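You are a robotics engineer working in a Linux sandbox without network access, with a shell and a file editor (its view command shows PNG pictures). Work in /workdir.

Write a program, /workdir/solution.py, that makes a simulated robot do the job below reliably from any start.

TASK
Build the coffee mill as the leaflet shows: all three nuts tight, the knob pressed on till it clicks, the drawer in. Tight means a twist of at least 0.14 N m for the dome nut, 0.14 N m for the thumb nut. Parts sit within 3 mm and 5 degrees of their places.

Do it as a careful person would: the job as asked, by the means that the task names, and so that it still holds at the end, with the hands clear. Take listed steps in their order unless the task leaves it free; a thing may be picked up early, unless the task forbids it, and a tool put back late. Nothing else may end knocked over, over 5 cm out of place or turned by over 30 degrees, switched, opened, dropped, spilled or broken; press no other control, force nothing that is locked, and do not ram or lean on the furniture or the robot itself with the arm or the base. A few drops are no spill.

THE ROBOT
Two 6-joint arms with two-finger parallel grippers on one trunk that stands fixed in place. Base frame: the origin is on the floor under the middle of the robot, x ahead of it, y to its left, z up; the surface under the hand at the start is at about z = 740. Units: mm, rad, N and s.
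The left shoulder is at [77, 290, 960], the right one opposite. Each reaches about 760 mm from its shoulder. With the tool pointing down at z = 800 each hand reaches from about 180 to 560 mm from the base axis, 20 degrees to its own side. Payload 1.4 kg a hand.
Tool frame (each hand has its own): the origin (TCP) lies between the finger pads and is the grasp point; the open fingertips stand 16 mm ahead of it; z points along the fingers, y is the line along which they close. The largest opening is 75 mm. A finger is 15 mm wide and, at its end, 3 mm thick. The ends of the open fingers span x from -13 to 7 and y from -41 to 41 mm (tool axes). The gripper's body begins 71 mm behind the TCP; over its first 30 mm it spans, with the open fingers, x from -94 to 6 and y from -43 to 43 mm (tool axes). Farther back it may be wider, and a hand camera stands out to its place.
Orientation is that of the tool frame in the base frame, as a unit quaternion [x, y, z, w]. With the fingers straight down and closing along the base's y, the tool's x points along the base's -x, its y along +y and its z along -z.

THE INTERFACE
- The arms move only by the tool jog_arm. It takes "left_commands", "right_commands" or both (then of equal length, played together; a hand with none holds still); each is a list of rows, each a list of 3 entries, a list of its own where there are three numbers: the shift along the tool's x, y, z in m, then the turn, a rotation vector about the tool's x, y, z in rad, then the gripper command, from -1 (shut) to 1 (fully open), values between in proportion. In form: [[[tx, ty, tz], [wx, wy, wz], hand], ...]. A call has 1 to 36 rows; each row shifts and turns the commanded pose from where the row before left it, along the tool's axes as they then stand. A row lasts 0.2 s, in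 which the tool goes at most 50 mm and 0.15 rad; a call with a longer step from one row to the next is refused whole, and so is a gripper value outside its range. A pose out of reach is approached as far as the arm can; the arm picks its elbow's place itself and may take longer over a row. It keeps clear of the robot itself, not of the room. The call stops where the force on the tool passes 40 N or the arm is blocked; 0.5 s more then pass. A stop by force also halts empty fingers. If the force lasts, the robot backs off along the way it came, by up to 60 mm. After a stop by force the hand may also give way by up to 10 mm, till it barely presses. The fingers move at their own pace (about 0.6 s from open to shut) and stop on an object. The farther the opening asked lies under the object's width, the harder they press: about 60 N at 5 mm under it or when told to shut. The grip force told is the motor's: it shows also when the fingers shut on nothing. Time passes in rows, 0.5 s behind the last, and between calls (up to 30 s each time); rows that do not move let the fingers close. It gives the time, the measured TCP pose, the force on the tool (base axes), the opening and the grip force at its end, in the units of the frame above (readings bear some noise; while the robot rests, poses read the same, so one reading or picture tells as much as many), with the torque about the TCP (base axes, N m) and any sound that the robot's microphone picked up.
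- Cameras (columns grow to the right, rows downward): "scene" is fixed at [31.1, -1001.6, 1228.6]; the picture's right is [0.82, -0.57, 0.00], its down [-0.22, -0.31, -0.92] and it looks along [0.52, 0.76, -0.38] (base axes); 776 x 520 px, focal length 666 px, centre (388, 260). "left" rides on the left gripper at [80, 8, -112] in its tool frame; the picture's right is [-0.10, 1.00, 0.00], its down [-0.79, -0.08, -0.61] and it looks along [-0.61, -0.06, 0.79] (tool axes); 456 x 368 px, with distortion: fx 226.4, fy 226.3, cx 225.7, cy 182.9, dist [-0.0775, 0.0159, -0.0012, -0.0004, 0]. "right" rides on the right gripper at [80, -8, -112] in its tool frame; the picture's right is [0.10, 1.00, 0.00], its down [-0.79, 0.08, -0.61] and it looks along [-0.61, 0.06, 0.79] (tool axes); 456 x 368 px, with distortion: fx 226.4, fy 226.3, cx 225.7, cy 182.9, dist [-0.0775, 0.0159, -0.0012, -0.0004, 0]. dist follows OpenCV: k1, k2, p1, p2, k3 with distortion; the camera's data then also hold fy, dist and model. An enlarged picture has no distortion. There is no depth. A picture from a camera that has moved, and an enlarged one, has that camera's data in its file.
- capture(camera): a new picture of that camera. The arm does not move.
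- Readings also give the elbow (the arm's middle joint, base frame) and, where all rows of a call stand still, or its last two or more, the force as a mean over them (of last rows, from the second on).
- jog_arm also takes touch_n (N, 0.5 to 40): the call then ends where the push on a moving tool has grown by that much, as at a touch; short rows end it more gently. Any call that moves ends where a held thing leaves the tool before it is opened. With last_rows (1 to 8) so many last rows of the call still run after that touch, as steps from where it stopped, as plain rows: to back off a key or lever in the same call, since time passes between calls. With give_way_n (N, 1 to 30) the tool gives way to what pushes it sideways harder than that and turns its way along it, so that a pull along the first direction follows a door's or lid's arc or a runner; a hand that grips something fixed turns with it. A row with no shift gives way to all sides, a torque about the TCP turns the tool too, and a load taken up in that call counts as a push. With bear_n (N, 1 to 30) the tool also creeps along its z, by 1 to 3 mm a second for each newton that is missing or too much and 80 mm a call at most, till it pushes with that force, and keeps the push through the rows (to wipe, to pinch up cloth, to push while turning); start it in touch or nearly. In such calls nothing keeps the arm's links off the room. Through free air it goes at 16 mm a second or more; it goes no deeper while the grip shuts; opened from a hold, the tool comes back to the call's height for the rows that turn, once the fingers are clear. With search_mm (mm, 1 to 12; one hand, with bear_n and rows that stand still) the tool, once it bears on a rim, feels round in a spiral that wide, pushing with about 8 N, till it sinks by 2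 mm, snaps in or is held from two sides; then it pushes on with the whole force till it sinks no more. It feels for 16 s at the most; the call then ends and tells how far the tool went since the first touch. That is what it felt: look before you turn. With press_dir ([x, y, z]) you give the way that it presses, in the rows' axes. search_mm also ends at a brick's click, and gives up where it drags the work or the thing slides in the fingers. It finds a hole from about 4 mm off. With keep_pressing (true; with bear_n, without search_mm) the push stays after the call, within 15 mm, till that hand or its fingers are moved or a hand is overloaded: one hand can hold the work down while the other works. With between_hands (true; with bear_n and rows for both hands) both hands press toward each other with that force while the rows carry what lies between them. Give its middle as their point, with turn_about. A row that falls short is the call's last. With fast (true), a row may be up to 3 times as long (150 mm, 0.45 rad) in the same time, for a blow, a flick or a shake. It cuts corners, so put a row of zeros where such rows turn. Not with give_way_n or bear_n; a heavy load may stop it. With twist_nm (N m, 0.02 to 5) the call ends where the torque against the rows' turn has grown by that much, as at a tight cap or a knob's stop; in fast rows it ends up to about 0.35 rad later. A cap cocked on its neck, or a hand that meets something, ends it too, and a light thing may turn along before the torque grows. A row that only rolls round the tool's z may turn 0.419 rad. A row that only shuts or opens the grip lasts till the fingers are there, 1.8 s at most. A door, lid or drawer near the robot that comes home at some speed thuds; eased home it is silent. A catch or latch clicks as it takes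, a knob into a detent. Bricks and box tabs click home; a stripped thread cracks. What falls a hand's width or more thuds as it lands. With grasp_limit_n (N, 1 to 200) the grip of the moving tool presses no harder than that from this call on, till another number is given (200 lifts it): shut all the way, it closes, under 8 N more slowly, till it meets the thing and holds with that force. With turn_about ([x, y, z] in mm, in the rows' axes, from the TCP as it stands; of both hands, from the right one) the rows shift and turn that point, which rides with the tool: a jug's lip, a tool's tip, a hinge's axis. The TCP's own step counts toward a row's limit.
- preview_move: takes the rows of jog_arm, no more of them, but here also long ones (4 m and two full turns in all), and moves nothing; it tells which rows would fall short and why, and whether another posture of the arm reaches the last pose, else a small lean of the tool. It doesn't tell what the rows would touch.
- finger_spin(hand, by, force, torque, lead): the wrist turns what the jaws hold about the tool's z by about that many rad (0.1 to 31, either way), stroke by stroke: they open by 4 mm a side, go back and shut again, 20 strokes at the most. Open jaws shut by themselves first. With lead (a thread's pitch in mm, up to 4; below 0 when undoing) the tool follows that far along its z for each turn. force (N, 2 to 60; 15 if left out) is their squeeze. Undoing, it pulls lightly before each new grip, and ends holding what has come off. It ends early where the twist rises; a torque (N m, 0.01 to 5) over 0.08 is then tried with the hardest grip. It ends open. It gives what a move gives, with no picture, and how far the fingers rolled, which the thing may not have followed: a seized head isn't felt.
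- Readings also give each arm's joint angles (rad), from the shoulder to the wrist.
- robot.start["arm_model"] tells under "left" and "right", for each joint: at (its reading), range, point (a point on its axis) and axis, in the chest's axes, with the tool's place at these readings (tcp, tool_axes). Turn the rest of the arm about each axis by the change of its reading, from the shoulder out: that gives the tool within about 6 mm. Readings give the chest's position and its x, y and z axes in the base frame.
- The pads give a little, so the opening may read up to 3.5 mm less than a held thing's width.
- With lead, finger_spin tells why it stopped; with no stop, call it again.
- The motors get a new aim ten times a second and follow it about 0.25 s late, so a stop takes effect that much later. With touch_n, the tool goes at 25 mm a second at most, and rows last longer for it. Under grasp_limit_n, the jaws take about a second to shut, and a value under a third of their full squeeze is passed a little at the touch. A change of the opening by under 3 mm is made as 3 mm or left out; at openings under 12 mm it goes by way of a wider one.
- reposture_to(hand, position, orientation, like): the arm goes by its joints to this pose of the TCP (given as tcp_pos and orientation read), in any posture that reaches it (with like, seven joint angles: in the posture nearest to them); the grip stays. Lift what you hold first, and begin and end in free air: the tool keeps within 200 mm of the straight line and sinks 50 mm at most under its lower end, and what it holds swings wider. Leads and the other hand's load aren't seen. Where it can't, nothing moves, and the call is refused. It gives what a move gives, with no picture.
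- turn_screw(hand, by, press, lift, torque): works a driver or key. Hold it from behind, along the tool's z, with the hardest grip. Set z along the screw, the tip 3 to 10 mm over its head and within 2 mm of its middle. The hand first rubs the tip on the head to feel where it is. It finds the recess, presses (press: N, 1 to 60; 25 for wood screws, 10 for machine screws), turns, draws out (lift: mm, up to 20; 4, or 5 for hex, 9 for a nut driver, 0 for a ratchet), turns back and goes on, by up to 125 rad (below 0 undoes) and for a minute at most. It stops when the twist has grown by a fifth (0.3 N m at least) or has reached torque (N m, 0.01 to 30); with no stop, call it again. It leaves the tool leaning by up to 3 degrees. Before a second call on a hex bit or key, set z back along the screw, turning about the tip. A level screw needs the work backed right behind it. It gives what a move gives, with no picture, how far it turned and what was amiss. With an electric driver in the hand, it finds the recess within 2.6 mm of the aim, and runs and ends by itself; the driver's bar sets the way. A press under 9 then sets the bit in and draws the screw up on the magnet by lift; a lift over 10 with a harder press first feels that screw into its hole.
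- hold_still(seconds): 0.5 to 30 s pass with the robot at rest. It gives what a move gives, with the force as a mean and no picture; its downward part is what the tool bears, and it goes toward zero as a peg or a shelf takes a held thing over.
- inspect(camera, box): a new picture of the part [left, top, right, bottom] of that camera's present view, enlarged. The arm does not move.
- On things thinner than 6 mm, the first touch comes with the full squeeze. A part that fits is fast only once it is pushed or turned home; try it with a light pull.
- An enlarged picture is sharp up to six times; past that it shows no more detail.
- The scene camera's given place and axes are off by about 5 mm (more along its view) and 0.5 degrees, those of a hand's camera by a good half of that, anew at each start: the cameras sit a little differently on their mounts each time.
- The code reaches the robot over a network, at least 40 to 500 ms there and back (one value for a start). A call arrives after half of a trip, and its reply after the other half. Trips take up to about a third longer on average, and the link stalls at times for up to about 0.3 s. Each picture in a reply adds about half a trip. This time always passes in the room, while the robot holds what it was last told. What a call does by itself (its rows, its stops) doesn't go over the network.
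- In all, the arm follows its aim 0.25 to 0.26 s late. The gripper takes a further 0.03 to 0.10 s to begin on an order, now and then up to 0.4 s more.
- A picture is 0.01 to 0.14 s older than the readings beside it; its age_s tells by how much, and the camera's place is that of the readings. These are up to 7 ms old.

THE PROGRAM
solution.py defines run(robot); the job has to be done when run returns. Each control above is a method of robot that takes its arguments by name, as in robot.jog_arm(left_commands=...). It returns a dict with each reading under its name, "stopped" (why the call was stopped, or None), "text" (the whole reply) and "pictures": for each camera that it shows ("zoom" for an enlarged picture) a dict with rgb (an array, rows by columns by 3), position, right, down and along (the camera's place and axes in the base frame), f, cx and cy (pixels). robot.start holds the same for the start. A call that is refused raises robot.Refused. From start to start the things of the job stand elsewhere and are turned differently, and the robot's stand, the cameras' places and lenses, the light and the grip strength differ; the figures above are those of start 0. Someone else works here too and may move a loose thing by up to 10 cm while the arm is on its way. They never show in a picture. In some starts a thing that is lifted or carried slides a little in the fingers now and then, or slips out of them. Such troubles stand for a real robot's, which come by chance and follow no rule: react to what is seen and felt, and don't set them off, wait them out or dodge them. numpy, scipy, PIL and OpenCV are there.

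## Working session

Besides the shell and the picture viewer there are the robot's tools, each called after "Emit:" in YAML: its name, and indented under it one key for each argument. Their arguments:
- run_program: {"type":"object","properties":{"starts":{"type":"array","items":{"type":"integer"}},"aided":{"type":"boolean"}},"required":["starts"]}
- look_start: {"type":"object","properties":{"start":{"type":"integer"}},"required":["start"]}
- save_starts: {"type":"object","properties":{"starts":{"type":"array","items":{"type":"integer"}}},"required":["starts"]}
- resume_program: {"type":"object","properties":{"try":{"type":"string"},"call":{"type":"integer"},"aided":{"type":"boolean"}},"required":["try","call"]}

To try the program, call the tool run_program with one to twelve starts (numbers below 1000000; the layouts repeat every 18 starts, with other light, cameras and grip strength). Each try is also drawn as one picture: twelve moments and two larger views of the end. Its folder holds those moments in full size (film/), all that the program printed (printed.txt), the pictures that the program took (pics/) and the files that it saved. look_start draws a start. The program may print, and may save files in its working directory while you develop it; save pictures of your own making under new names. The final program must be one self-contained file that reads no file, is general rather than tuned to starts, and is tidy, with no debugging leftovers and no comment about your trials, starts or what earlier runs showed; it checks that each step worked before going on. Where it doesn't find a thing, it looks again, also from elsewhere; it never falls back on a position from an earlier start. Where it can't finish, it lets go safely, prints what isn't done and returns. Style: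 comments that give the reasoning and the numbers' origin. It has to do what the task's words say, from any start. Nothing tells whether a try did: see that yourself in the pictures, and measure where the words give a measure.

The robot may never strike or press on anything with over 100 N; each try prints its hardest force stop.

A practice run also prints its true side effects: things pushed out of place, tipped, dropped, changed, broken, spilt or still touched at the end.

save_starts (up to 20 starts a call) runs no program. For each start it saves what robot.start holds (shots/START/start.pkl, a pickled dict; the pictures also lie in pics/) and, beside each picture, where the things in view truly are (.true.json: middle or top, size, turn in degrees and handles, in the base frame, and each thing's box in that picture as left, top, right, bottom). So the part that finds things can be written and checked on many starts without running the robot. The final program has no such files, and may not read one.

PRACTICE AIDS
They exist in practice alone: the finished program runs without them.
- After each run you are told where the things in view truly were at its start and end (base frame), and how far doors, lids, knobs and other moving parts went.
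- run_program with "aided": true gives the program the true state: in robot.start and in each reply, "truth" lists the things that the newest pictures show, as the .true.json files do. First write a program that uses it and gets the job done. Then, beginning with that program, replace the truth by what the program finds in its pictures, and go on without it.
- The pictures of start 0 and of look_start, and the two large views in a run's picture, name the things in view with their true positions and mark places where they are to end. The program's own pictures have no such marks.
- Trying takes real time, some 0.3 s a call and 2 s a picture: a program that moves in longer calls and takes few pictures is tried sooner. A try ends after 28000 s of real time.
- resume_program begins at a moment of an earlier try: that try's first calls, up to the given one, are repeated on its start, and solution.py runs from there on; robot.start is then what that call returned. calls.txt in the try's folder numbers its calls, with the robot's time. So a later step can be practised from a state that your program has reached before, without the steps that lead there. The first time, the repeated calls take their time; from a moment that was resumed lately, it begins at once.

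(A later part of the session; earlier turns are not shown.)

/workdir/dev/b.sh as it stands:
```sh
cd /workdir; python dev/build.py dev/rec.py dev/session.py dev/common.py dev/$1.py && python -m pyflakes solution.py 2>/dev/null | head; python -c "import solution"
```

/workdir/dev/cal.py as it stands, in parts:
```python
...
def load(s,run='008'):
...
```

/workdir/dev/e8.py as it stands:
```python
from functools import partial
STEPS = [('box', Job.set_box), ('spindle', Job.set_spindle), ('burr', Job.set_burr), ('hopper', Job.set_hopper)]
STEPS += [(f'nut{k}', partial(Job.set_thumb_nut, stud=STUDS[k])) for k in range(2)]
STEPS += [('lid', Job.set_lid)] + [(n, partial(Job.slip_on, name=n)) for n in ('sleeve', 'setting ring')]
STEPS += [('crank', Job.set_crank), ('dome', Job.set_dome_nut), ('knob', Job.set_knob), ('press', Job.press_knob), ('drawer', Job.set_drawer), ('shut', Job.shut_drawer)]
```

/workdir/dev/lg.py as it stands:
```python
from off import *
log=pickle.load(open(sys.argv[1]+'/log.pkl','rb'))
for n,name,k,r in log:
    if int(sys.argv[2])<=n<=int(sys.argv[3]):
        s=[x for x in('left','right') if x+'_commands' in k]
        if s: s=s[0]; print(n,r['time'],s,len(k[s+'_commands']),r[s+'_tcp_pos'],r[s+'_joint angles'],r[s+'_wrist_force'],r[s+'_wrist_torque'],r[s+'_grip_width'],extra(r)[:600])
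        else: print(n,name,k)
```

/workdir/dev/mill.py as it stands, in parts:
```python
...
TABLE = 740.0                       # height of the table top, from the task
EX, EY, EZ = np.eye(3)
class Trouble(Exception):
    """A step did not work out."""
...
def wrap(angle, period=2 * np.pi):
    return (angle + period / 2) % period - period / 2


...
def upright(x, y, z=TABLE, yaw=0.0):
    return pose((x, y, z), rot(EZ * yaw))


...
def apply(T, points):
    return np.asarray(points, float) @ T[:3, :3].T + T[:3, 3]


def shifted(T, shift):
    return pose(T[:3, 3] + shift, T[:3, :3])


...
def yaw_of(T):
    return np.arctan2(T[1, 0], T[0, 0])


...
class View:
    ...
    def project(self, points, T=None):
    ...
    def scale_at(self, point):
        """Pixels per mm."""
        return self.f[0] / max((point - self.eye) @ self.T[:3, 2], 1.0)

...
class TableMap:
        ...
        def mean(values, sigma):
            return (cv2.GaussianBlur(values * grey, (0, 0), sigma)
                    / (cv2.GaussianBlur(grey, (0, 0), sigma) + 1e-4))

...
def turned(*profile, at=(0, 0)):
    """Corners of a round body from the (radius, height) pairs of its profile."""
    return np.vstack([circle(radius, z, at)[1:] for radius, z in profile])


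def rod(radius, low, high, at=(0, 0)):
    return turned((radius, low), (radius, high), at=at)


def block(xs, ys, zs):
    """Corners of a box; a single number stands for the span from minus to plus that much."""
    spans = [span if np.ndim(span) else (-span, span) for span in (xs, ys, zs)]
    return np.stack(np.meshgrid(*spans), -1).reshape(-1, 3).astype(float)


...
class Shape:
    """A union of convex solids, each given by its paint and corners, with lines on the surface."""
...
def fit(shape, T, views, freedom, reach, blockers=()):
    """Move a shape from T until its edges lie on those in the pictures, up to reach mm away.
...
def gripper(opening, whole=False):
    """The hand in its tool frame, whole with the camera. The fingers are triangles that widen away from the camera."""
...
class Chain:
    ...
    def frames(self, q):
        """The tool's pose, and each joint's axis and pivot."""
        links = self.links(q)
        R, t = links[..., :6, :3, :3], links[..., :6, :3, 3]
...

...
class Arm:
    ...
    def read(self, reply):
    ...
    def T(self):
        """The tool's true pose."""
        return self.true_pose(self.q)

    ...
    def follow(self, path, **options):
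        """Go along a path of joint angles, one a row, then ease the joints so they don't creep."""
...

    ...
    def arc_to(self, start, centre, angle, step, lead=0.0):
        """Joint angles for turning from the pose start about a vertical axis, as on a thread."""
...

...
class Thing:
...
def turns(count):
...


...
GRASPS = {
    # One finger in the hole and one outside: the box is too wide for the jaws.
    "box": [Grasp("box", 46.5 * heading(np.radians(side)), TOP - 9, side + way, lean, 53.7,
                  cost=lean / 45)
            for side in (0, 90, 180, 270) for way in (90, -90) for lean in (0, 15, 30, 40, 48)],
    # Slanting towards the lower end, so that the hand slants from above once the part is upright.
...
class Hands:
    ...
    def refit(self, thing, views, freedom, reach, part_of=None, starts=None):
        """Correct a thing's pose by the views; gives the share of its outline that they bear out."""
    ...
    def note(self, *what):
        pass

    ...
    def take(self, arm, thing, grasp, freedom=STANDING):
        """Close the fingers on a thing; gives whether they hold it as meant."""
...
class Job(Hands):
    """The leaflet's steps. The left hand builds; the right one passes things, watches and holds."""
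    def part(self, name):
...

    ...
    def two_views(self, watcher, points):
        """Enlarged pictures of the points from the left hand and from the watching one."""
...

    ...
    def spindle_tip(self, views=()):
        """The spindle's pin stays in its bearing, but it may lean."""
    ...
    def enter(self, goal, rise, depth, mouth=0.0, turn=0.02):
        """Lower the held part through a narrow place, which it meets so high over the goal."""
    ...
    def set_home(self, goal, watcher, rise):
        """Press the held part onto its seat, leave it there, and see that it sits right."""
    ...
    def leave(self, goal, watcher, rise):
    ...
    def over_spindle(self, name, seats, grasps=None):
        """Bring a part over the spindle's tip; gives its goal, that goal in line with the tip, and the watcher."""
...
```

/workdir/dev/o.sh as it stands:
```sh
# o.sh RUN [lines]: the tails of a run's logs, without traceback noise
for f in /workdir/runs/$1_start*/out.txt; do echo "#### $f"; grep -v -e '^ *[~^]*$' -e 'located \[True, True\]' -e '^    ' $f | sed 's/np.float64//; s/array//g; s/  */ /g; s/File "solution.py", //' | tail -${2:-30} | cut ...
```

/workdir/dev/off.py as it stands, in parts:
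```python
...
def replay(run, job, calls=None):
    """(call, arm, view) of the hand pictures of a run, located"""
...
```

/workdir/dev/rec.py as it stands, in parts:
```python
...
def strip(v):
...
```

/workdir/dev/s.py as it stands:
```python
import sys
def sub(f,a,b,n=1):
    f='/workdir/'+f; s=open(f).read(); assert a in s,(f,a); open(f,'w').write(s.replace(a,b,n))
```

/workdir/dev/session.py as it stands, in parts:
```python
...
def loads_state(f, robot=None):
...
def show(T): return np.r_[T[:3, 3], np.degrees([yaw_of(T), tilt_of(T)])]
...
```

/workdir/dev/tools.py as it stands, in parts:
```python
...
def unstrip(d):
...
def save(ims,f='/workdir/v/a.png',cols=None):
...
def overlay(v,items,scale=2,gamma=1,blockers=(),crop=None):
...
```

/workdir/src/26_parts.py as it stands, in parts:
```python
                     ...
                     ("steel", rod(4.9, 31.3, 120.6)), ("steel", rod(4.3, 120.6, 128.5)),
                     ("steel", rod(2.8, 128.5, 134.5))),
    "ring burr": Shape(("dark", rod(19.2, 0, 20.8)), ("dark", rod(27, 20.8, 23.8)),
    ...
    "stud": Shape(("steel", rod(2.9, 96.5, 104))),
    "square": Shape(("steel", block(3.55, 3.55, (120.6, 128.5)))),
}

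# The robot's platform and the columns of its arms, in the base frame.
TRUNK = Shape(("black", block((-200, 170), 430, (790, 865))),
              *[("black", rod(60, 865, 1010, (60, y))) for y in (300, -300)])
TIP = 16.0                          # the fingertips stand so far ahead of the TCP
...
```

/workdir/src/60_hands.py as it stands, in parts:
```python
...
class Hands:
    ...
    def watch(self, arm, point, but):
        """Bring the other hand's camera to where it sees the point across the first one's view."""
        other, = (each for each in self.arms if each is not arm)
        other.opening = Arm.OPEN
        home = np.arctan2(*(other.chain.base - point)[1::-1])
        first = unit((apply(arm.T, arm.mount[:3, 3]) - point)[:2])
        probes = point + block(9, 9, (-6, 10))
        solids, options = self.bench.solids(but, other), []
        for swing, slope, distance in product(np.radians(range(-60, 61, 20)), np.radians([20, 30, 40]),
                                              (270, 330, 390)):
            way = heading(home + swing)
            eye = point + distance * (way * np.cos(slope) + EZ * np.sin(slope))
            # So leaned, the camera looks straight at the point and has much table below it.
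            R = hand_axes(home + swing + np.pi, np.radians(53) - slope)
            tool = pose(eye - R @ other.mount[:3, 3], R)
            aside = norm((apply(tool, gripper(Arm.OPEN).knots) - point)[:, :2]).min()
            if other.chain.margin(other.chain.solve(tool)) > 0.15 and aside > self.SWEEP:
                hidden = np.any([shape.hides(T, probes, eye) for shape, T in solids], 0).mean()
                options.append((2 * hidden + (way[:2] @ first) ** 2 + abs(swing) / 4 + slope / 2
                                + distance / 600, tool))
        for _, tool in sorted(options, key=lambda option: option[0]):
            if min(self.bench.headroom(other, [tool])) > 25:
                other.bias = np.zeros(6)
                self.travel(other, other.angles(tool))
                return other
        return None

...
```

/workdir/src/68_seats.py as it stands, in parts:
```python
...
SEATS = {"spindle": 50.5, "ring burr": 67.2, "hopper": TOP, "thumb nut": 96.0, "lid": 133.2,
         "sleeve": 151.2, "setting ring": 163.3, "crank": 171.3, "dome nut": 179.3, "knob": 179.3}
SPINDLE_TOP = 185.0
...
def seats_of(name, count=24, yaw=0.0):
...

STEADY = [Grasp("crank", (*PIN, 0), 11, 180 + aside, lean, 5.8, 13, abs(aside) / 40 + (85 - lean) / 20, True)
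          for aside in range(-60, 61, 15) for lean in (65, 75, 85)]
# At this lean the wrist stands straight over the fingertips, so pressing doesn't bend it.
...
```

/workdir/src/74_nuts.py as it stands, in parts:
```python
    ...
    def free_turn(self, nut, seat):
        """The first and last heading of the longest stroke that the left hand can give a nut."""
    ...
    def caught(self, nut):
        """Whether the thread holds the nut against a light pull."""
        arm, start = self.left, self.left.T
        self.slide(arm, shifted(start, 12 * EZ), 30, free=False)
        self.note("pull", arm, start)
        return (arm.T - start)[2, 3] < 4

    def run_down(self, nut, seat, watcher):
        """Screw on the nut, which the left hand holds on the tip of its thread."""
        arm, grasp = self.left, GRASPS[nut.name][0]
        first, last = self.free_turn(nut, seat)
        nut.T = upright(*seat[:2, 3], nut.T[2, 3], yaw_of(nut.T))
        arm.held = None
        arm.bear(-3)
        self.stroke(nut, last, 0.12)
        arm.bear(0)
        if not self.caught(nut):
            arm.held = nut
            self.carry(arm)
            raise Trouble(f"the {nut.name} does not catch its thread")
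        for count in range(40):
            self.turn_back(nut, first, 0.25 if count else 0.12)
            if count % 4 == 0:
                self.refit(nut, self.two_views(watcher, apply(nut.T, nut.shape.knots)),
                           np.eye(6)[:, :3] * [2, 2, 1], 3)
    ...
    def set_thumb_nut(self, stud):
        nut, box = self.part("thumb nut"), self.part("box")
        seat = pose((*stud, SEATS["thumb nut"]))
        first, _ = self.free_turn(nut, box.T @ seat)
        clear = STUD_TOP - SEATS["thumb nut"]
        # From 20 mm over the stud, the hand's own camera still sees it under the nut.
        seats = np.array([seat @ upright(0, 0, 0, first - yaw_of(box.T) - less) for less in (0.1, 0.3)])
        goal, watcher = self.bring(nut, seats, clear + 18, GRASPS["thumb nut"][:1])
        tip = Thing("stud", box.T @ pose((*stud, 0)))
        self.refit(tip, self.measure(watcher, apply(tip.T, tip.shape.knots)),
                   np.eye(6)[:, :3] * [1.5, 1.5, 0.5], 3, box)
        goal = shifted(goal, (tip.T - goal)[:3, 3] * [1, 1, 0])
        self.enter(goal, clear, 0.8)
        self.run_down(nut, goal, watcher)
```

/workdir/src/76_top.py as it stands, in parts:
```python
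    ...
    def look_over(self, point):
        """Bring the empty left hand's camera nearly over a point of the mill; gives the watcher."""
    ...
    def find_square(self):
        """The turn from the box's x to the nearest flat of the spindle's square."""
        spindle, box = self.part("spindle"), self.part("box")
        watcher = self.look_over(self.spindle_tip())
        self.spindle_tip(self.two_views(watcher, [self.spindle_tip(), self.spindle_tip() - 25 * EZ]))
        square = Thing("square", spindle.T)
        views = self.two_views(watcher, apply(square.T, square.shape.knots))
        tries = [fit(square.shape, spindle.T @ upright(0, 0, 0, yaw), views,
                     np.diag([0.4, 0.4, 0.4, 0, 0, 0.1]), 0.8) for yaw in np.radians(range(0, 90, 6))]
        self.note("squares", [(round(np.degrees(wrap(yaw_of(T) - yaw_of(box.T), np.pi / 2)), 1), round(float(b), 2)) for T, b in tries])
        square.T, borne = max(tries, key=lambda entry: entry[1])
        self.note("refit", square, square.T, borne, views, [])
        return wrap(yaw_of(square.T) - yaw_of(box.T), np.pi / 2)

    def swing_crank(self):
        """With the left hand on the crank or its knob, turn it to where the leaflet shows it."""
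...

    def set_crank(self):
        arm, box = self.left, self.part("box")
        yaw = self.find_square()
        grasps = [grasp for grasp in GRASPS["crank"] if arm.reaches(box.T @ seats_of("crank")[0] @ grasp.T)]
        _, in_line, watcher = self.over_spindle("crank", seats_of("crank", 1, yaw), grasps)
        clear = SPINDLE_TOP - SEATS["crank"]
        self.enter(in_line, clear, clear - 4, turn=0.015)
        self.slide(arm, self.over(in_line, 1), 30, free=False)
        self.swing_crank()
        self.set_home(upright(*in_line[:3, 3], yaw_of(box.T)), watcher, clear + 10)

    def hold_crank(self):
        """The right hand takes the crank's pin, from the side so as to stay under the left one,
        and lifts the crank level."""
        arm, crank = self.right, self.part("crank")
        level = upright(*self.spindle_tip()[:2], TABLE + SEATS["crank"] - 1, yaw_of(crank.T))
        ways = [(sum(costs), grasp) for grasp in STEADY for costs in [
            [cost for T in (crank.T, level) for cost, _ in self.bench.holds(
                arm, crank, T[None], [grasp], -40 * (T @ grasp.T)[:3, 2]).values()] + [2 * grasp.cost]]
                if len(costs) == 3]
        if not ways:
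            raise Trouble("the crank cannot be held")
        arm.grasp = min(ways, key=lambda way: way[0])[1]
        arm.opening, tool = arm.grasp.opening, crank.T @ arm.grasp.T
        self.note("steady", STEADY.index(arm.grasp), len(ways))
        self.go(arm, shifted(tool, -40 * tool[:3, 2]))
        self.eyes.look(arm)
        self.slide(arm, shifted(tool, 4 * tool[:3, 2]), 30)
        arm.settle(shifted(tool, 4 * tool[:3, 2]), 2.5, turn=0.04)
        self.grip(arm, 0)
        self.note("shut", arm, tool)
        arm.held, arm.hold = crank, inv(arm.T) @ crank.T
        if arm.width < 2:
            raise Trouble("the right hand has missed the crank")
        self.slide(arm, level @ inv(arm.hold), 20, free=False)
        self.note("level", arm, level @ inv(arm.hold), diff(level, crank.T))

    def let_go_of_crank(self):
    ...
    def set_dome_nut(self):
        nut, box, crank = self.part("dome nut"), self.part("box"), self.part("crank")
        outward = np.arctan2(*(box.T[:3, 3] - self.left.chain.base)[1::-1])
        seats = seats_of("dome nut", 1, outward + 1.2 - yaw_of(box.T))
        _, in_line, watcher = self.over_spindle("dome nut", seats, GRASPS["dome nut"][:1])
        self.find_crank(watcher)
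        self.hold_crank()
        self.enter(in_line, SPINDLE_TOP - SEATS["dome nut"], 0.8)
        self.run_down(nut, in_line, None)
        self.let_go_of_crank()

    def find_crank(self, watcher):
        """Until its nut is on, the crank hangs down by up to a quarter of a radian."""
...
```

```bash
cd /workdir; python - <<'E'
import sys; sys.path.insert(0,'dev')
from s import sub
sub('src/68_seats.py','''abs(aside) / 40 + (85 - lean) / 20, True)
          for aside in range(-60, 61, 15) for lean in (65, 75, 85)]''','''abs(aside - 15) / 90 + (75 - lean) / 12, True)
          for aside in range(-45, 76, 15) for lean in (55, 65, 70, 75)]''')
s=open('src/76_top.py').read()
a=s.index('    def set_crank'); b=s.index('    def hold_crank')
s=s[:a]+'''    def set_crank(self):
        """On the flat that points it at the right arm, which has to hold it for the nut."""
        arm, box = self.left, self.part("box")
        towards = np.arctan2(*(self.right.chain.base - box.T[:3, 3])[1::-1]) + 0.2 - yaw_of(box.T)
        yaw = towards + wrap(self.find_square() - towards, np.pi / 2)
        _, in_line, watcher = self.over_spindle("crank", seats_of("crank", 1, yaw))
        clear = SPINDLE_TOP - SEATS["crank"]
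        self.enter(in_line, clear, clear - 4, turn=0.015)
        self.set_home(in_line, watcher, clear + 10)

'''+s[b:]
s=s.replace('''outward + 1.2 - yaw_of(box.T))''','''outward + 0.3 - yaw_of(box.T))''')
s=s.replace('''        self.enter(in_line, SPINDLE_TOP - SEATS["dome nut"], 0.8)
        self.run_down(nut, in_line, None)
        self.let_go_of_crank()
''','''        self.run_down(nut, in_line, SPINDLE_TOP - SEATS["dome nut"], None)
        self.let_go_of_crank()

    def point_crank(self):
        """Turn the crank on, by its tight nut, to where the leaflet shows it."""
        arm, nut, crank = self.left, self.part("dome nut"), self.part("crank")
        self.find_crank(self.look_over(self.spindle_tip()))
        angle = wrap(yaw_of(self.part("box").T) - yaw_of(crank.T))
        outward = np.arctan2(*(nut.middle - arm.chain.base)[1::-1])
        nut.T = upright(*nut.T[:3, 3], outward - angle / 2)
        if not self.take(arm, nut, GRASPS["dome nut"][0]):
            raise Trouble("the dome nut was missed")
        self.swing_crank()
        self.leave(nut.T, None, 30)
        self.find_crank(None)
''')
open('src/76_top.py','w').write(s)
sub('src/74_nuts.py','''    def run_down(self, nut, seat, watcher):
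        """Screw on the nut, which the left hand holds on the tip of its thread."""
        arm, grasp = self.left, GRASPS[nut.name][0]
        first, last = self.free_turn(nut, seat)
''','''    def run_down(self, nut, seat, clear, watcher):
        """Screw on the nut, which the left hand holds over its thread, so long."""
        arm, grasp = self.left, GRASPS[nut.name][0]
        first, last = self.free_turn(nut, seat)
        self.note("range", np.degrees([first, last]))
        arm.follow(arm.arc_to(arm.T, nut.T[:3, 3], wrap(first - 0.05 - yaw_of(nut.T)), 0.12))
        self.enter(upright(*seat[:3, 3], first - 0.05), clear, 0.8)
''')
sub('src/74_nuts.py','''        self.enter(goal, clear, 0.8)
        self.run_down(nut, goal, watcher)''','''        self.run_down(nut, goal, clear, watcher)''')
sub('dev/e8.py',"('knob', Job.set_knob)","('point', Job.point_crank), ('knob', Job.set_knob)")
E
sh dev/b.sh e8
```

```text
(no output)
```

Emit:
resume_program:
  try: "029_start7"
  call: 728
  aided: true

```text
start 7: the program ran to its end; ended at 1169 s after 54 calls; force stops 0; side effects: cm crank is still touched; picture: runs/032_start7/film.png
truly, at the start (base frame, mm): mill box middle [542.0, 114.0, 792.0], turned -156.0 degrees; burr spindle middle [321.0, 416.0, 749.0], turned 124.0 degrees; ring burr middle [317.0, 269.0, 756.0], turned 11.0 degrees; mill hopper middle [566.0, 450.0, 771.0], turned 81.0 degrees; hopper lid middle [363.0, 526.0, 748.0], turned 166.0 degrees; spacer sleeve middle [488.0, 302.0, 746.0], turned 36.0 degrees; grind setting ring middle [374.0, -39.0, 744.0], turned 65.0 degrees; mill crank middle [412.0, -155.0, 752.0], turned 141.0 degrees; grounds drawer middle [569.0, -87.0, 760.0], turned -93.0 degrees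; thumb nut middle [382.0, 119.0, 746.0], turned 59.0 degrees; thumb nut middle [337.0, 132.0, 746.0], turned 69.0 degrees; dome nut middle [302.0, -209.0, 749.0], turned 65.0 degrees; crank knob middle [389.0, -268.0, 753.0], turned 171.0 degrees
truly, at the end (base frame, mm): mill box middle [349.0, 92.0, 792.0], turned -172.0 degrees; burr spindle middle [349.0, 92.0, 858.0], turned 117.0 degrees; ring burr middle [349.0, 92.0, 824.0], turned -128.0 degrees; mill hopper middle [350.0, 92.0, 860.0], turned 53.0 degrees; hopper lid middle [349.0, 92.0, 881.0], turned 38.0 degrees; spacer sleeve middle [350.0, 93.0, 897.0], turned -7.0 degrees; grind setting ring middle [350.0, 93.0, 907.0], turned 22.0 degrees; mill crank middle [364.0, 52.0, 946.0], turned -70.0 degrees; grounds drawer middle [569.0, -87.0, 760.0], turned -93.0 degrees; thumb nut middle [303.0, 31.0, 842.0], turned -14.0 degrees; thumb nut middle [395.0, 153.0, 842.0], turned -167.0 degrees; dome nut middle [302.0, -209.0, 749.0], turned 65.0 degrees; crank knob middle [389.0, -268.0, 753.0], turned 171.0 degrees
```

```bash
cd /workdir; sh dev/o.sh 032 150 200 
```

```text
#### /workdir/runs/032_start7/out.txt
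resumed from /workdir/runs/029_start7/ck_0728_setting_ring.pkl
[735 1096s] refit box 0.59 [ 0.01 -0.19 0. 0. 0. 0.01] at [ 349.29 94.04 740. -172.29 0. ] snap 1
[739 1096s] refit spindle 0.55 [ 0. 0. 0. 0.24 -0.32 0. ] at [350.6 94.79 791.62 127.56 0.52] snap 3
[743 1096s] squares [((19.0), 0.51), (np.float64(33.5), 0.47), (np.float64(34.2), 0.39), (np.float64(-41.7), 0.4), (np.float64(-33.4), 0.38), (np.float64(-29.2), 0.42), (np.float64(-27.4), 0.42), (np.
[743 1096s] refit square 0.52 [0. 0. 0. 0. 0. 0.] at [ 351.08 94.65 791.42 -160.2 0.52] snap 5
[743 1096s] plan crank 6 3 relay ((2.6), 'left', 6, ([ 444.96, -181.09, 740. , 141.02, 0. ]), '->', ([450. , 372.35, 740. , -90. , 0. ])) cpu 3
[747 1108s] refit crank 0.79 [-0.58 0.4 0. 0. 0. 0. ] at [ 444.37 -180.69 740. 141.02 0. ] snap 7
[759 1123s] shut left [ 0.06 -0.5 0.88 -0.06 0.14 0.13] F [-1.8 2.6 -0.2] w 11.9 
[760 1124s] borne left [ 0.03 -0.02 -39.89 0.01 0. -0. ] F [-1.4 3.3 -0.3] w 11.9 
[761 1126s] lifted left [-1.78 2.03 -9.56 0.68 0.52 -0.07] F [-0.1 0.9 -1.6] w 11.9 
[768 1140s] down left [ 1.72 0.72 0.16 0.3 -0.37 0.02] F [-0.8 -0.4 0. ] w 11.9 
[772 1144s] refit crank 0.74 [0.17 0.12 0. 0. 0. 0.12] at [452.03 373.26 740. -89.88 0. ] snap 8
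[772 1144s] plan crank 7 3 direct ((1.14), 'left', 1, ([452.03, 373.26, 740. , -89.88, 0. ]), '->', ([349.29, 94.04, 911.3 , -70.2 , 0. ])) cpu 4
[775 1152s] refit crank 0.85 [ 0.19 0.48 0. 0. 0. -0.02] at [452.22 373.74 740. -89.91 0. ] snap 9
[778 1157s] shut left [-0.14 -0.35 -0.26 0.02 0.15 0.02] F [0.6 0.1 0.4] w 12.2 
[779 1158s] borne left [ -0.07 0.01 -40.04 -0. 0.02 0. ] F [ 0.8 -0.6 1.4] w 12.2 
[780 1160s] lifted left [-0.01 0.38 0.37 -0. 0.04 0.05] F [ 0.3 0.3 -1. ] w 12.2 
Traceback (most recent call last):
millmod.Trouble: the right arm was stopped on its way (out of reach)
```

```bash
cd /workdir; python dev/lg.py runs/032_start7 780 800 | cut -c1-700 | tail -5; grep squares runs/032_start7/out.txt | sed 's/np.float64//g'
```

```text
780 1160.1 left 7 [451.3, 342.3, 796.6] [-0.133, 0.714, 0.0, 1.585, 0.949, 1.255, -1.667] [0.3, 0.3, -1.0] [0.01, 0.03, 0.0] 12.2 
781 1163.8 left 15 [358.1, 75.7, 949.1] [0.609, 0.412, 0.0, 1.431, 1.166, 1.349, -0.569] [-0.7, 0.0, -0.7] [0.0, 0.0, -0.02] 12.2 
782 1168.8 right 28 [129.2, 31.0, 1113.8] [1.491, -0.086, 0.0, 1.466, 1.236, 2.068, 1.26] [0.7, 0.1, 0.9] [-0.05, 0.07, 0.07] 75.1 right hand out of reach, approached as far as the arm can: row 21 (row 21: the arm would meet the robot's body; short by 13.0 mm and 0.017 rad)
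[743 1096s] squares [((19.0), 0.51), ((33.5), 0.47), ((34.2), 0.39), ((-41.7), 0.4), ((-33.4), 0.38), ((-29.2), 0.42), ((-27.4), 0.42), ((-17.4), 0.43), ((-12.0), 0.44), ((-3.0), 0.46), ((8.6), 0.5), ((12.1), 0.52), ((18.2), 0.5), ((18.6), 0.5), ((18.8), 0.5)]
```

```bash
cd /workdir; cat > dev/t10.py <<'E'
from off import *
job,n,t=loads_state('runs/030_start7/ck_0800_crank.pkl')
a=job.right
q=np.array([1.491, -0.086, 1.466, 1.236, 2.068, 1.26])
T,ax,pv=a.chain.frames(q); print(pv, T)
k=apply(T,gripper(75,True).knots); print(k[np.argsort(k[:,0])[:8]], apply(T,a.mount[:3,3]))
E
python dev/t10.py; ls runs/032_start7/film | head -20
```

```text
[[  60.1  -300.2   919.  ]
 [  61.64 -280.24  959.9 ]
 [  59.89 -302.84 1222.97]
 [  78.13  -74.37 1328.28]
 [  83.84   -3.35 1284.06]
 [  99.13  -23.22 1237.4 ]] [[  -0.84   -0.2     0.51  129.15]
 [   0.03    0.92    0.4    30.71]
 [  -0.55    0.35   -0.76 1113.79]
 [   0.      0.      0.      1.  ]]
[[ -32.43   -0.46 1172.94]
 [ -23.    -44.4  1156.08]
 [ -10.99   16.4  1141.01]
 [  -3.97   -1.48 1191.52]
 [  -3.19   -5.14 1190.11]
 [  -1.56  -27.54 1124.14]
 [   4.67  -41.76 1176.06]
 [   5.46  -45.42 1174.65]] [  10.99  -19.44 1151.78]
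00_1081s.png
01_1081s.png
02_1081s.png
03_1140s.png
04_1140s.png
05_1140s.png
06_1140s.png
07_1140s.png
08_1140s.png
09_1169s.png
10_1169s.png
11_1169s.png
```

View /workdir/runs/032_start7/film.png

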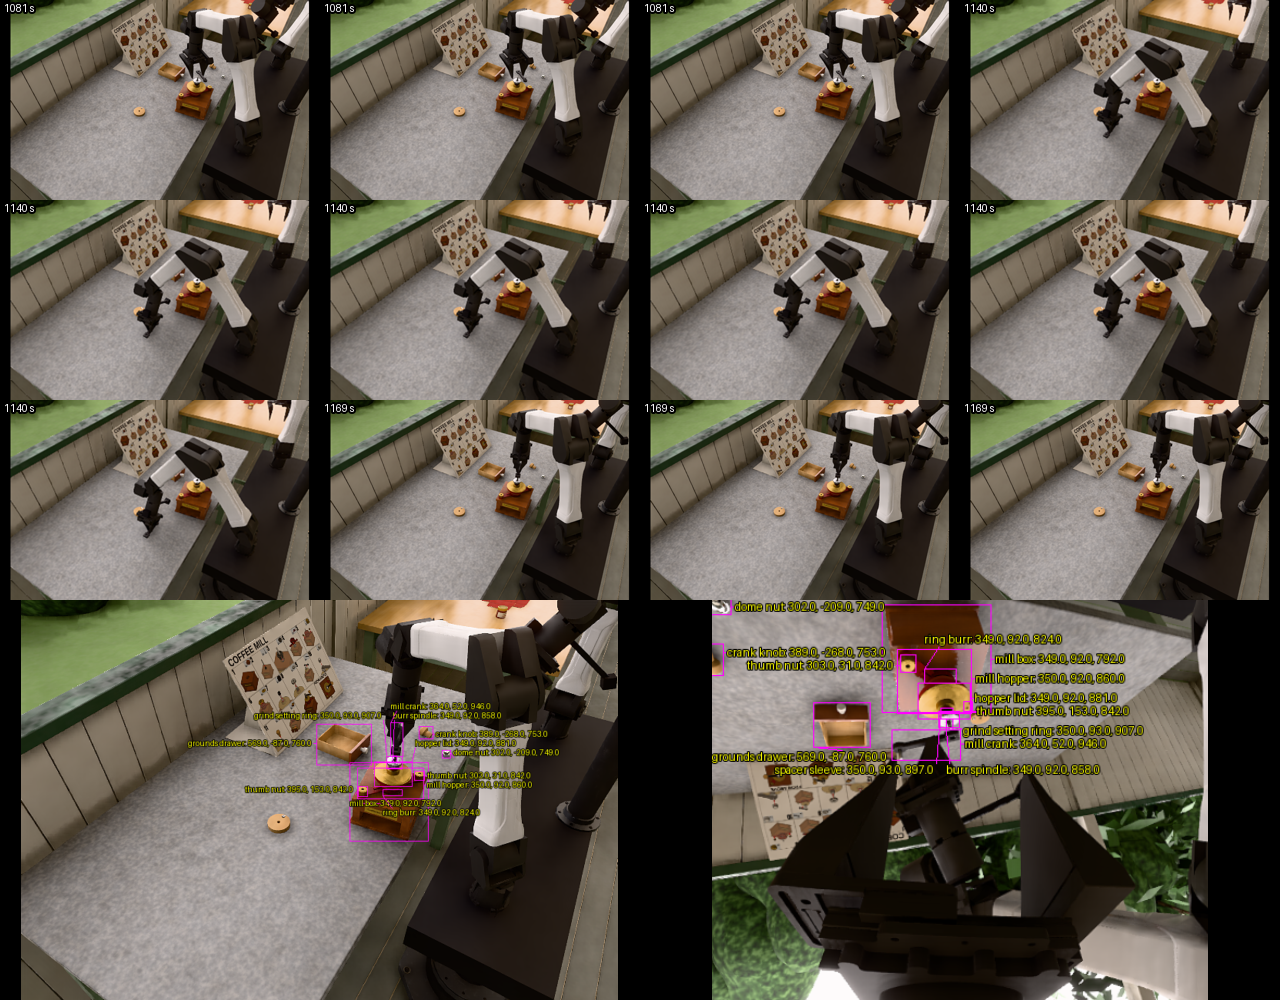

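```bash
cd /workdir; python - <<'E'
import sys; sys.path.insert(0,'dev')
from s import sub
sub('src/26_parts.py','''# The robot's platform and the columns of its arms, in the base frame.
TRUNK = Shape(("black", block((-200, 170), 430, (790, 865))),
''','''# The robot's platform, its post and the columns of its arms, in the base frame.
TRUNK = Shape(("black", block((-200, 170), 430, (790, 865))), ("black", rod(70, 865, 1600, (-47, 0))),
''')
sub('src/60_hands.py','np.radians(range(-60, 61, 20))','np.radians(range(-60, 21, 20))')
E
sh dev/b.sh e8
cat > dev/t10.py <<'E'
from off import *
from tools import save, overlay
ims=[]
for run in ('runs/030_start7','runs/032_start7'):
    job,n,t=loads_state('runs/029_start7/ck_0728_setting_ring.pkl')
    vs=replay(run,job,(729,743))
    print([(n,s,v.located) for n,s,v in vs])
    z=[v for n,s,v in vs if n>=742]
    pickle.dump([strip(v) for v in z],open('v/sq_%s.pkl'%run[5:8],'wb'))
    for v in z:
        c=v.project(np.array([349.8,94.6,740+176.])).astype(int); h=int(14*v.scale_at(np.array([349.8,94.6,916.])))
        ims.append(cv2.resize(v.rgb[c[1]-h:c[1]+h,c[0]-h:c[0]+h],(600,600),interpolation=cv2.INTER_CUBIC))
save(ims,cols=2)
E
python dev/t10.py
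```

```text
[(732, 'left', True), (733, 'right', True), (734, 'left', True), (735, 'right', True), (736, 'left', True), (737, 'right', True), (738, 'left', True), (739, 'right', True), (740, 'left', True), (741, 'right', True), (742, 'left', True), (743, 'right', True)]
[(732, 'left', True), (733, 'right', True), (734, 'left', True), (735, 'right', True), (736, 'left', True), (737, 'right', True), (738, 'left', True), (739, 'right', True), (740, 'left', True), (741, 'right', True), (742, 'left', True), (743, 'right', True)]
```

View /workdir/v/a.png

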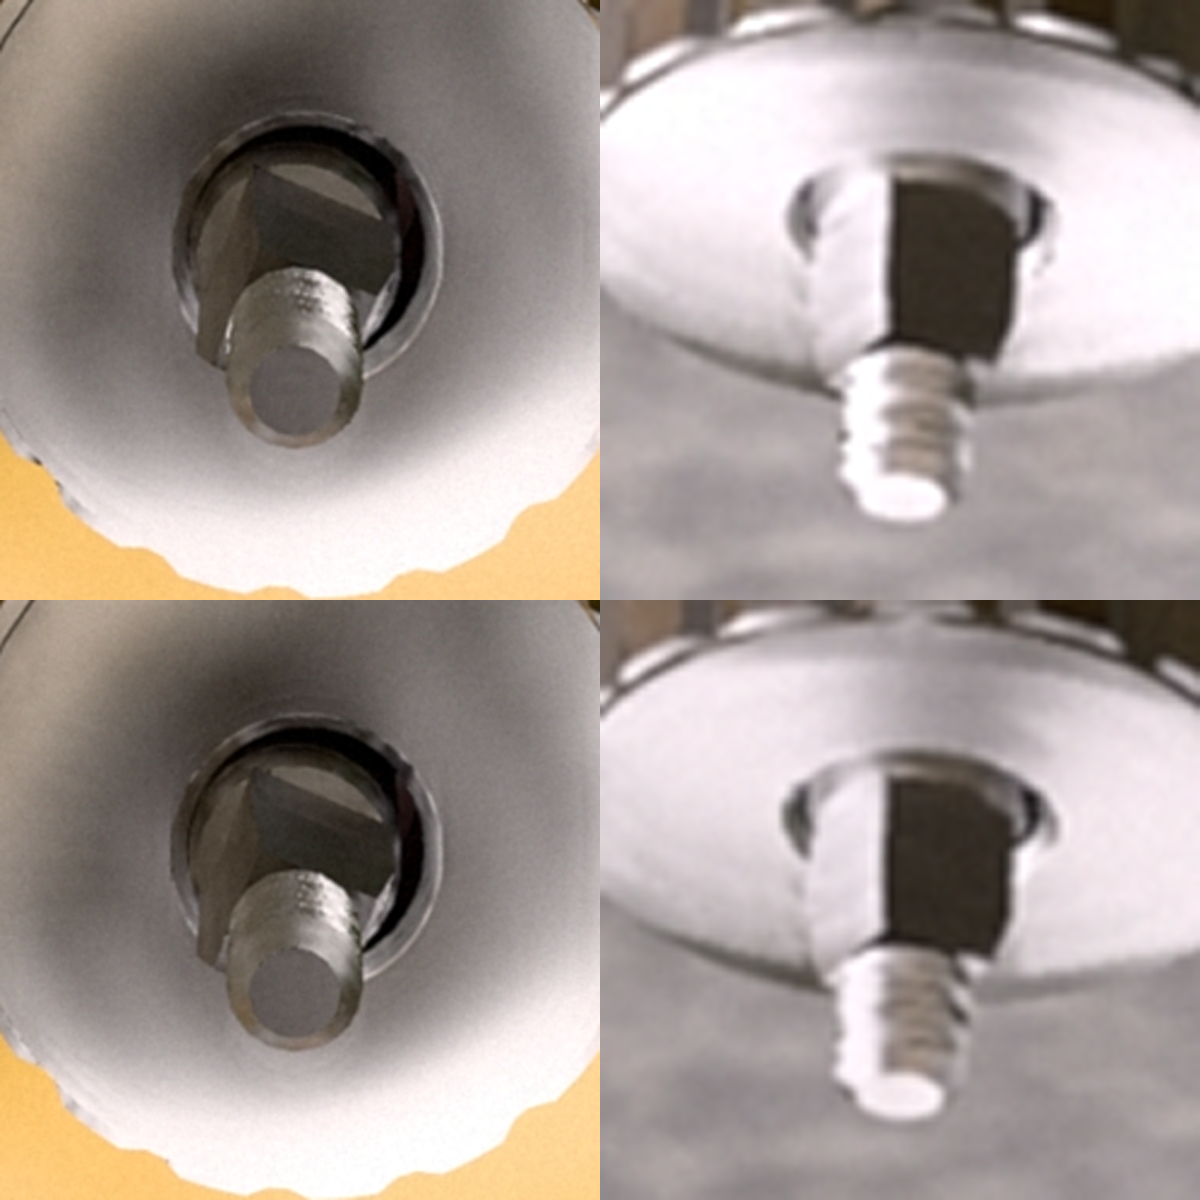

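```bash
cd /workdir; cat > dev/t10.py <<'E'
from off import *
from tools import save, overlay, unstrip
job,n,t=loads_state('runs/029_start7/ck_0728_setting_ring.pkl')
sets=[[unstrip(d) for d in pickle.load(open('v/sq_%s.pkl'%r,'rb'))] for r in ('030','032')]
sp=job.part('spindle'); ring=job.part('setting ring')
def model(h,z0,z1,h2,z2,r,top):
    return Shape(("steel",np.vstack([block(h,h,(z0,z1)),block(h2,h2,[z2])])),("steel",turned((r,z2),(r,top-0.8),(r-0.8,top))))
T0=upright(350.0,94.6,TABLE+50.9,np.radians(117))
def sc(p,T=T0): 
    s=model(*p); r=[fit(s,T,v,np.diag([0.5,0.5,0.3,0,0,0.03]),0.8) for v in sets]; return np.mean([b for _,b in r]),r
p=np.array([3.5,120.6,125.5,3.0,128.5,2.9,134.5]); best=sc(p)[0]; print(best)
for it in range(3):
    for k in range(7):
        for d in (1,-1):
            q=p.copy(); q[k]+=d*[0.1,0.3,0.5,0.15,0.3,0.1,0.3][k]; s=sc(q)[0]
            if s>best+0.003: p,best=q,s
    print(p,best)
s=model(*p); r=sc(p)[1]; print([show(T) for T,_ in r])
for v in sets:
    print([(round(np.degrees(wrap(yaw_of(T)-np.radians(117),np.pi/2))),round(float(b),2)) for T,b in (fit(s,T0@upright(0,0,0,np.radians(y)),v,np.diag([0.5,0.5,0.3,0,0,0.05]),0.8) for y in range(-42,45,6))])
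save([cv2.resize(overlay(v,[(s,r[0][0])],4,0.7,crop=40),(600,700)) for v in sets[0]])
E
python dev/t10.py
```

```text
0.7021988543334488
[  3.6 120.6 126.    3.  128.5   2.9 134.5] 0.7112870118297555
[  3.6 120.6 126.    3.  128.5   2.9 134.5] 0.7112870118297555
[  3.6 120.6 126.    3.  128.5   2.9 134.5] 0.7112870118297555
[array([349.58,  94.42, 791.55, 116.09,   0.  ]), array([349.62,  94.38, 791.56, 116.26,   0.  ])]
[(-41, 0.61), (-38, 0.6), (-34, 0.6), (-19, 0.6), (-9, 0.66), (-5, 0.7), (-3, 0.71), (-1, 0.72), (0, 0.69), (3, 0.69), (8, 0.66), (21, 0.58), (27, 0.56), (37, 0.55), (43, 0.58)]
[(-44, 0.58), (-38, 0.57), (-33, 0.57), (-20, 0.56), (-9, 0.62), (-4, 0.68), (-2, 0.7), (-1, 0.71), (0, 0.71), (6, 0.66), (9, 0.64), (18, 0.57), (28, 0.55), (35, 0.53), (44, 0.57)]
```

View /workdir/v/a.png

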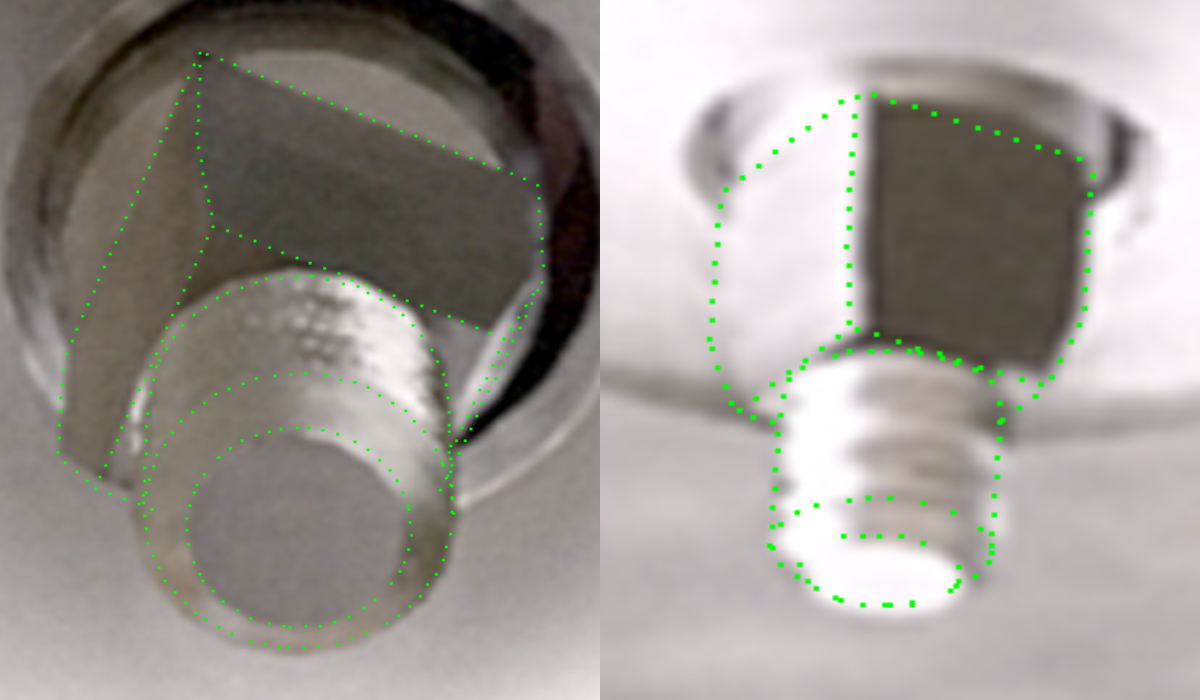

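```bash
cd /workdir; python - <<'E'
import sys; sys.path.insert(0,'dev')
from s import sub
sub('src/26_parts.py','''    "square": Shape(("steel", block(3.55, 3.55, (120.6, 128.5)))),''','''    "square": Shape(("steel", np.vstack([block(3.6, 3.6, (120.6, 126)), block(3, 3, [128.5])])),
                    ("steel", turned((2.9, 128.5), (2.9, 133.7), (2.1, 134.5)))),''')
sub('src/26_parts.py','''("steel", rod(2.8, 128.5, 134.5))),''','''("steel", turned((2.9, 128.5), (2.9, 133.7), (2.1, 134.5)))),''')
s=open('src/76_top.py').read()
a=s.index('        self.spindle_tip(self.two_views(watcher, [self'); b=s.index('        return wrap(yaw_of(square.T)')
s=s[:a]+'''        views = self.two_views(watcher, [self.spindle_tip(), self.spindle_tip() - 15 * EZ])
        square = Thing("square", upright(*self.spindle_tip(views)[:2], spindle.T[2, 3]))
        self.refit(square, views, np.diag([0.6, 0.6, 0.4, 0, 0, 0.05]), 1, spindle,
                   [square.T @ turn for turn in turns(72)[:18]])
'''+s[b:]
open('src/76_top.py','w').write(s)
E
sh dev/b.sh e8
```

```text
(no output)
```

Emit:
resume_program:
  try: "029_start7"
  call: 728
  aided: true

```text
start 7: the program ran to its end; ended at 1268 s after 137 calls; force stops 0; side effects: cm crank is still touched; cm acorn is still touched; picture: runs/033_start7/film.png
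truly, at the start (base frame, mm): mill box middle [542.0, 114.0, 792.0], turned -156.0 degrees; burr spindle middle [321.0, 416.0, 749.0], turned 124.0 degrees; ring burr middle [317.0, 269.0, 756.0], turned 11.0 degrees; mill hopper middle [566.0, 450.0, 771.0], turned 81.0 degrees; hopper lid middle [363.0, 526.0, 748.0], turned 166.0 degrees; spacer sleeve middle [488.0, 302.0, 746.0], turned 36.0 degrees; grind setting ring middle [374.0, -39.0, 744.0], turned 65.0 degrees; mill crank middle [412.0, -155.0, 752.0], turned 141.0 degrees; grounds drawer middle [569.0, -87.0, 760.0], turned -93.0 degrees; thumb nut middle [382.0, 119.0, 746.0], turned 59.0 degrees; thumb nut middle [337.0, 132.0, 746.0], turned 69.0 degrees; dome nut middle [302.0, -209.0, 749.0], turned 65.0 degrees; crank knob middle [389.0, -268.0, 753.0], turned 171.0 degrees
truly, at the end (base frame, mm): mill box middle [349.0, 92.0, 792.0], turned -172.0 degrees; burr spindle middle [350.0, 92.0, 864.0], turned 116.0 degrees; ring burr middle [349.0, 92.0, 824.0], turned -128.0 degrees; mill hopper middle [350.0, 92.0, 860.0], turned 53.0 degrees; hopper lid middle [349.0, 92.0, 881.0], turned 38.0 degrees; spacer sleeve middle [350.0, 92.0, 897.0], turned -9.0 degrees; grind setting ring middle [350.0, 92.0, 907.0], turned 19.0 degrees; mill crank middle [311.0, 75.0, 927.0], turned -157.0 degrees; grounds drawer middle [569.0, -87.0, 760.0], turned -93.0 degrees; thumb nut middle [303.0, 31.0, 842.0], turned -14.0 degrees; thumb nut middle [395.0, 153.0, 842.0], turned -167.0 degrees; dome nut middle [350.0, 92.0, 939.0], turned 30.0 degrees; crank knob middle [389.0, -268.0, 753.0], turned 171.0 degrees
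```

```bash
cd /workdir; sh dev/o.sh 033 150 200 
```

```text
#### /workdir/runs/033_start7/out.txt
resumed from /workdir/runs/029_start7/ck_0728_setting_ring.pkl
[735 1096s] refit box 0.57 [ 0.08 -0.16 0. 0. 0. -0.03] at [ 349.36 94.07 740. -172.32 0. ] snap 1
[739 1096s] refit spindle 0.58 [ 0. 0. 0. 0.34 -0.35 0. ] at [350.67 94.82 791.62 127.53 0.58] snap 3
[739 1096s] refit square 0.71 [ 0.07 0.12 -0.09 0. 0. 27.13] at [349.51 94.37 791.53 27.13 0. ] snap 5
[739 1096s] plan crank 6 5 direct ((1.44), 'left', 6, ([ 444.96, -181.09, 740. , 141.02, 0. ]), '->', ([ 349.36, 94.07, 911.3 , -152.87, 0. ])) cpu 2
[743 1107s] refit crank 0.77 [-0.63 0.5 0. 0. 0. 0.03] at [ 444.33 -180.6 740. 141.05 0. ] snap 7
[753 1120s] shut left [-0.31 0.08 0.22 0.16 0.09 -0.07] F [ 0.2 0. -0.7] w 11.9 
[754 1121s] borne left [ -0.08 -0.14 -39.93 -0.04 0.03 -0.03] F [ 0.1 -0.6 0.2] w 11.9 
[755 1123s] lifted left [-2.64 2.48 -9.58 0.91 0.86 -0.04] F [ 0.5 0.4 -2. ] w 11.9 
[764 1137s] refit box 0.55 [0.02 0.04 0. 0. 0. 0.18] at [ 349.38 94.11 740. -172.14 0. ] snap 8
[768 1137s] refit crank 0.66 [ 1.01 0. 0.52 0.39 -0.46 -0.45] at [ 345.97 92.29 936.39 -153.94 0.69] snap 10
[768 1137s] refit spindle 0.51 [ 0. 0. 0. -0.22 0.47 0. ] at [350.69 94.87 791.62 127.71 0.06] snap 12
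[778 1149s] before left [ 0.53 -0.51 2.3 -0.01 -0. -0.01] F [ 1.5 -0.9 -0.8] w 11.9 
[786 1157s] inside left [-0.03 -0.06 -0.19 0.24 0.34 0.02] F [ 0.8 -0.8 -1.5] w 11.9 
[789 1160s] pressed left [-0.27 0.61 1.53 -0.16 -0.17 0.03] F [1.1 0. 0.7] w 11.9 
[793 1160s] refit crank 0.69 [ 0.17 -0.03 -0.51 -0.11 0.05 -0.16] at [ 350.12 95.24 912.71 -152.87 0.49] snap 14
[793 1160s] seat [ 0.19 -0.6 1.41 -0.17 0.49]
[801 1166s] refit crank 0.32 [-0.31 -0.36 -1.91 1.48 0.91 -0.38] at [ 349.65 94.7 910.71 -153.26 1.21] snap 16
[801 1166s] left [ 0.86 -0.33 -0.59 -0.57 1.21] [ -0.35 -0.54 170.71 18.88 1.21]
== checkpoint crank: call 802 t=1167.6 cpu=5
[802 1168s] plan dome nut 8 1 relay ((2.83), 'right', 0, ([ 300.64, -205.71, 740. , 19.93, 0. ]), '->', ([300., -60., 740., 15., 0.])) cpu 6
[806 1177s] refit dome nut 0.77 [ 0.35 -1.92 0. 0. 0. -0.12] at [ 300.98 -207.63 740. 19.81 0. ] snap 18
[810 1183s] shut right [-0.17 -0.18 0.05 -0.21 0.52 -0.05] F [-0.3 -0.6 0.4] w 19.4 
[811 1184s] borne right [ 0. 0.18 -40.13 0. -0.04 0.05] F [ 0.8 0. -0.8] w 19.4 
[812 1186s] lifted right [-2.77 -0.44 -3.46 -0.19 0.51 0.12] F [ 0.2 0. -0.6] w 19.4 
[816 1193s] down right [ 1.33 1.17 -0.06 0.18 -0.24 -0.2 ] F [ 0.4 -0.1 2.8] w 19.4 
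[820 1197s] refit dome nut 0.55 [ 1.45 -1.11 0. 0. 0. 0.06] at [302.87 -59.85 740. 15.06 0. ] snap 19
[820 1197s] plan dome nut 8 1 direct ((2.21), 'left', 0, ([302.87, -59.85, 740. , -44.94, 0. ]), '->', ([349.38, 94.11, 919.3 , -18.23, 0. ])) cpu 8
[824 1209s] refit dome nut 0.55 [-0.98 -0.76 0. 0. 0. 2.24] at [301.89 -60.61 740. -42.7 0. ] snap 20
[827 1215s] shut left [0.51 0.54 0.44 0.15 0.1 0.08] F [ 0.5 -1.2 1. ] w 18.9 
[828 1216s] borne left [ -0.02 0.02 -39.98 0.03 0.02 0.04] F [ 0.5 -0.5 -0.1] w 18.9 
[829 1218s] lifted left [ 0.37 -1.03 -1.04 0.08 0.18 -0.02] F [ 1.2 -1.1 -1.3] w 18.9 
[835 1227s] refit box 0.55 [-0.15 0.03 0. 0. 0. -0.14] at [ 349.23 94.14 740. -172.29 0. ] snap 21
[839 1227s] refit dome nut 0.74 [ 0.23 -0.03 -0.07 -0.28 -0.33 -0.17] at [349.8 96.21 935.84 -18.26 0.15] snap 23
[839 1227s] refit spindle 0.55 [ 0. 0. 0. -0.09 -0.28 -0. ] at [350.54 94.9 791.62 127.57 0.34] snap 25
[843 1227s] refit crank 0.7 [ 0.35 -0.94 2.91 6.51 -13.62 -0.63] at [ 349.85 93.79 913.62 -154.01 14.82] snap 27
[843 1227s] steady 31 11
[847 1239s] shut right [-0.55 4.72 -0.2 0.02 -0.22 0.19] F [-1. -0.4 -0.6] w 4.9 
[848 1243s] level right [-0.11 1.17 0.33 0.26 -0.31 -0.22] F [-2.2 -0.8 -0.5] w 4.9 [ 0.17 0.97 0.97 0.26 -0.31 -0.22]
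[848 1243s] range [ 19.74 -80.26]
[853 1250s] before left [-0.07 0.26 2.59 -0.06 0.77 -0.09] F [ 1. -0.3 -0.4] w 18.9 
[859 1256s] inside left [ 0.77 -0.35 0.36 0.02 0.88 -0.12] F [-0.1 -0.2 1. ] w 18.6 
[862 1264s] stroke left [ 0.59 -1.36 0.36 -0.64 0. -0. ] F [ 3.5 -2.5 3.8] w 18.4 [0.05 0.02 0.04] 97.02058203182199
[865 1268s] pull left [-0.08 0.54 5.88 0.12 0.18 0.09] F [-1.5 2.3 -4.8] w 18.4 
Traceback (most recent call last):
millmod.Trouble: the dome nut does not catch its thread
```

```bash
cd /workdir; python - <<'E'
import sys; sys.path.insert(0,'dev')
from s import sub
sub('src/74_nuts.py','''shifted(start, 12 * EZ), 30, free=False)''','''shifted(start, 8 * EZ), 30, free=False)''')
sub('src/74_nuts.py','''[2, 3] < 4''','''[2, 3] < 2.5''')
sub('src/74_nuts.py','''        if not self.caught(nut):''','''        if nut.name == "thumb nut" and not self.caught(nut):    # the dome nut would lift the spindle''')
E
sh dev/b.sh e8
```

```text
(no output)
```

Emit:
resume_program:
  try: "033_start7"
  call: 802
  aided: true

```text
start 7: the program ran to its end; ended at 1517 s after 207 calls; force stops 0; side effects: cm crank is still touched; picture: runs/034_start7/film.png
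truly, at the start (base frame, mm): mill box middle [542.0, 114.0, 792.0], turned -156.0 degrees; burr spindle middle [321.0, 416.0, 749.0], turned 124.0 degrees; ring burr middle [317.0, 269.0, 756.0], turned 11.0 degrees; mill hopper middle [566.0, 450.0, 771.0], turned 81.0 degrees; hopper lid middle [363.0, 526.0, 748.0], turned 166.0 degrees; spacer sleeve middle [488.0, 302.0, 746.0], turned 36.0 degrees; grind setting ring middle [374.0, -39.0, 744.0], turned 65.0 degrees; mill crank middle [412.0, -155.0, 752.0], turned 141.0 degrees; grounds drawer middle [569.0, -87.0, 760.0], turned -93.0 degrees; thumb nut middle [382.0, 119.0, 746.0], turned 59.0 degrees; thumb nut middle [337.0, 132.0, 746.0], turned 69.0 degrees; dome nut middle [302.0, -209.0, 749.0], turned 65.0 degrees; crank knob middle [389.0, -268.0, 753.0], turned 171.0 degrees
truly, at the end (base frame, mm): mill box middle [349.0, 92.0, 792.0], turned -172.0 degrees; ring burr middle [350.0, 92.0, 824.0], turned -128.0 degrees; mill hopper middle [350.0, 92.0, 860.0], turned 53.0 degrees; hopper lid middle [350.0, 92.0, 881.0], turned 38.0 degrees; spacer sleeve middle [350.0, 92.0, 897.0], turned -7.0 degrees; grind setting ring middle [349.0, 92.0, 907.0], turned 20.0 degrees; mill crank middle [310.0, 75.0, 923.0], turned -157.0 degrees; grounds drawer middle [569.0, -87.0, 760.0], turned -93.0 degrees; thumb nut middle [303.0, 31.0, 842.0], turned -13.0 degrees; thumb nut middle [395.0, 153.0, 842.0], turned -166.0 degrees; dome nut middle [349.0, 92.0, 928.0], turned 1.0 degrees; crank knob middle [389.0, -268.0, 753.0], turned 171.0 degrees
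```

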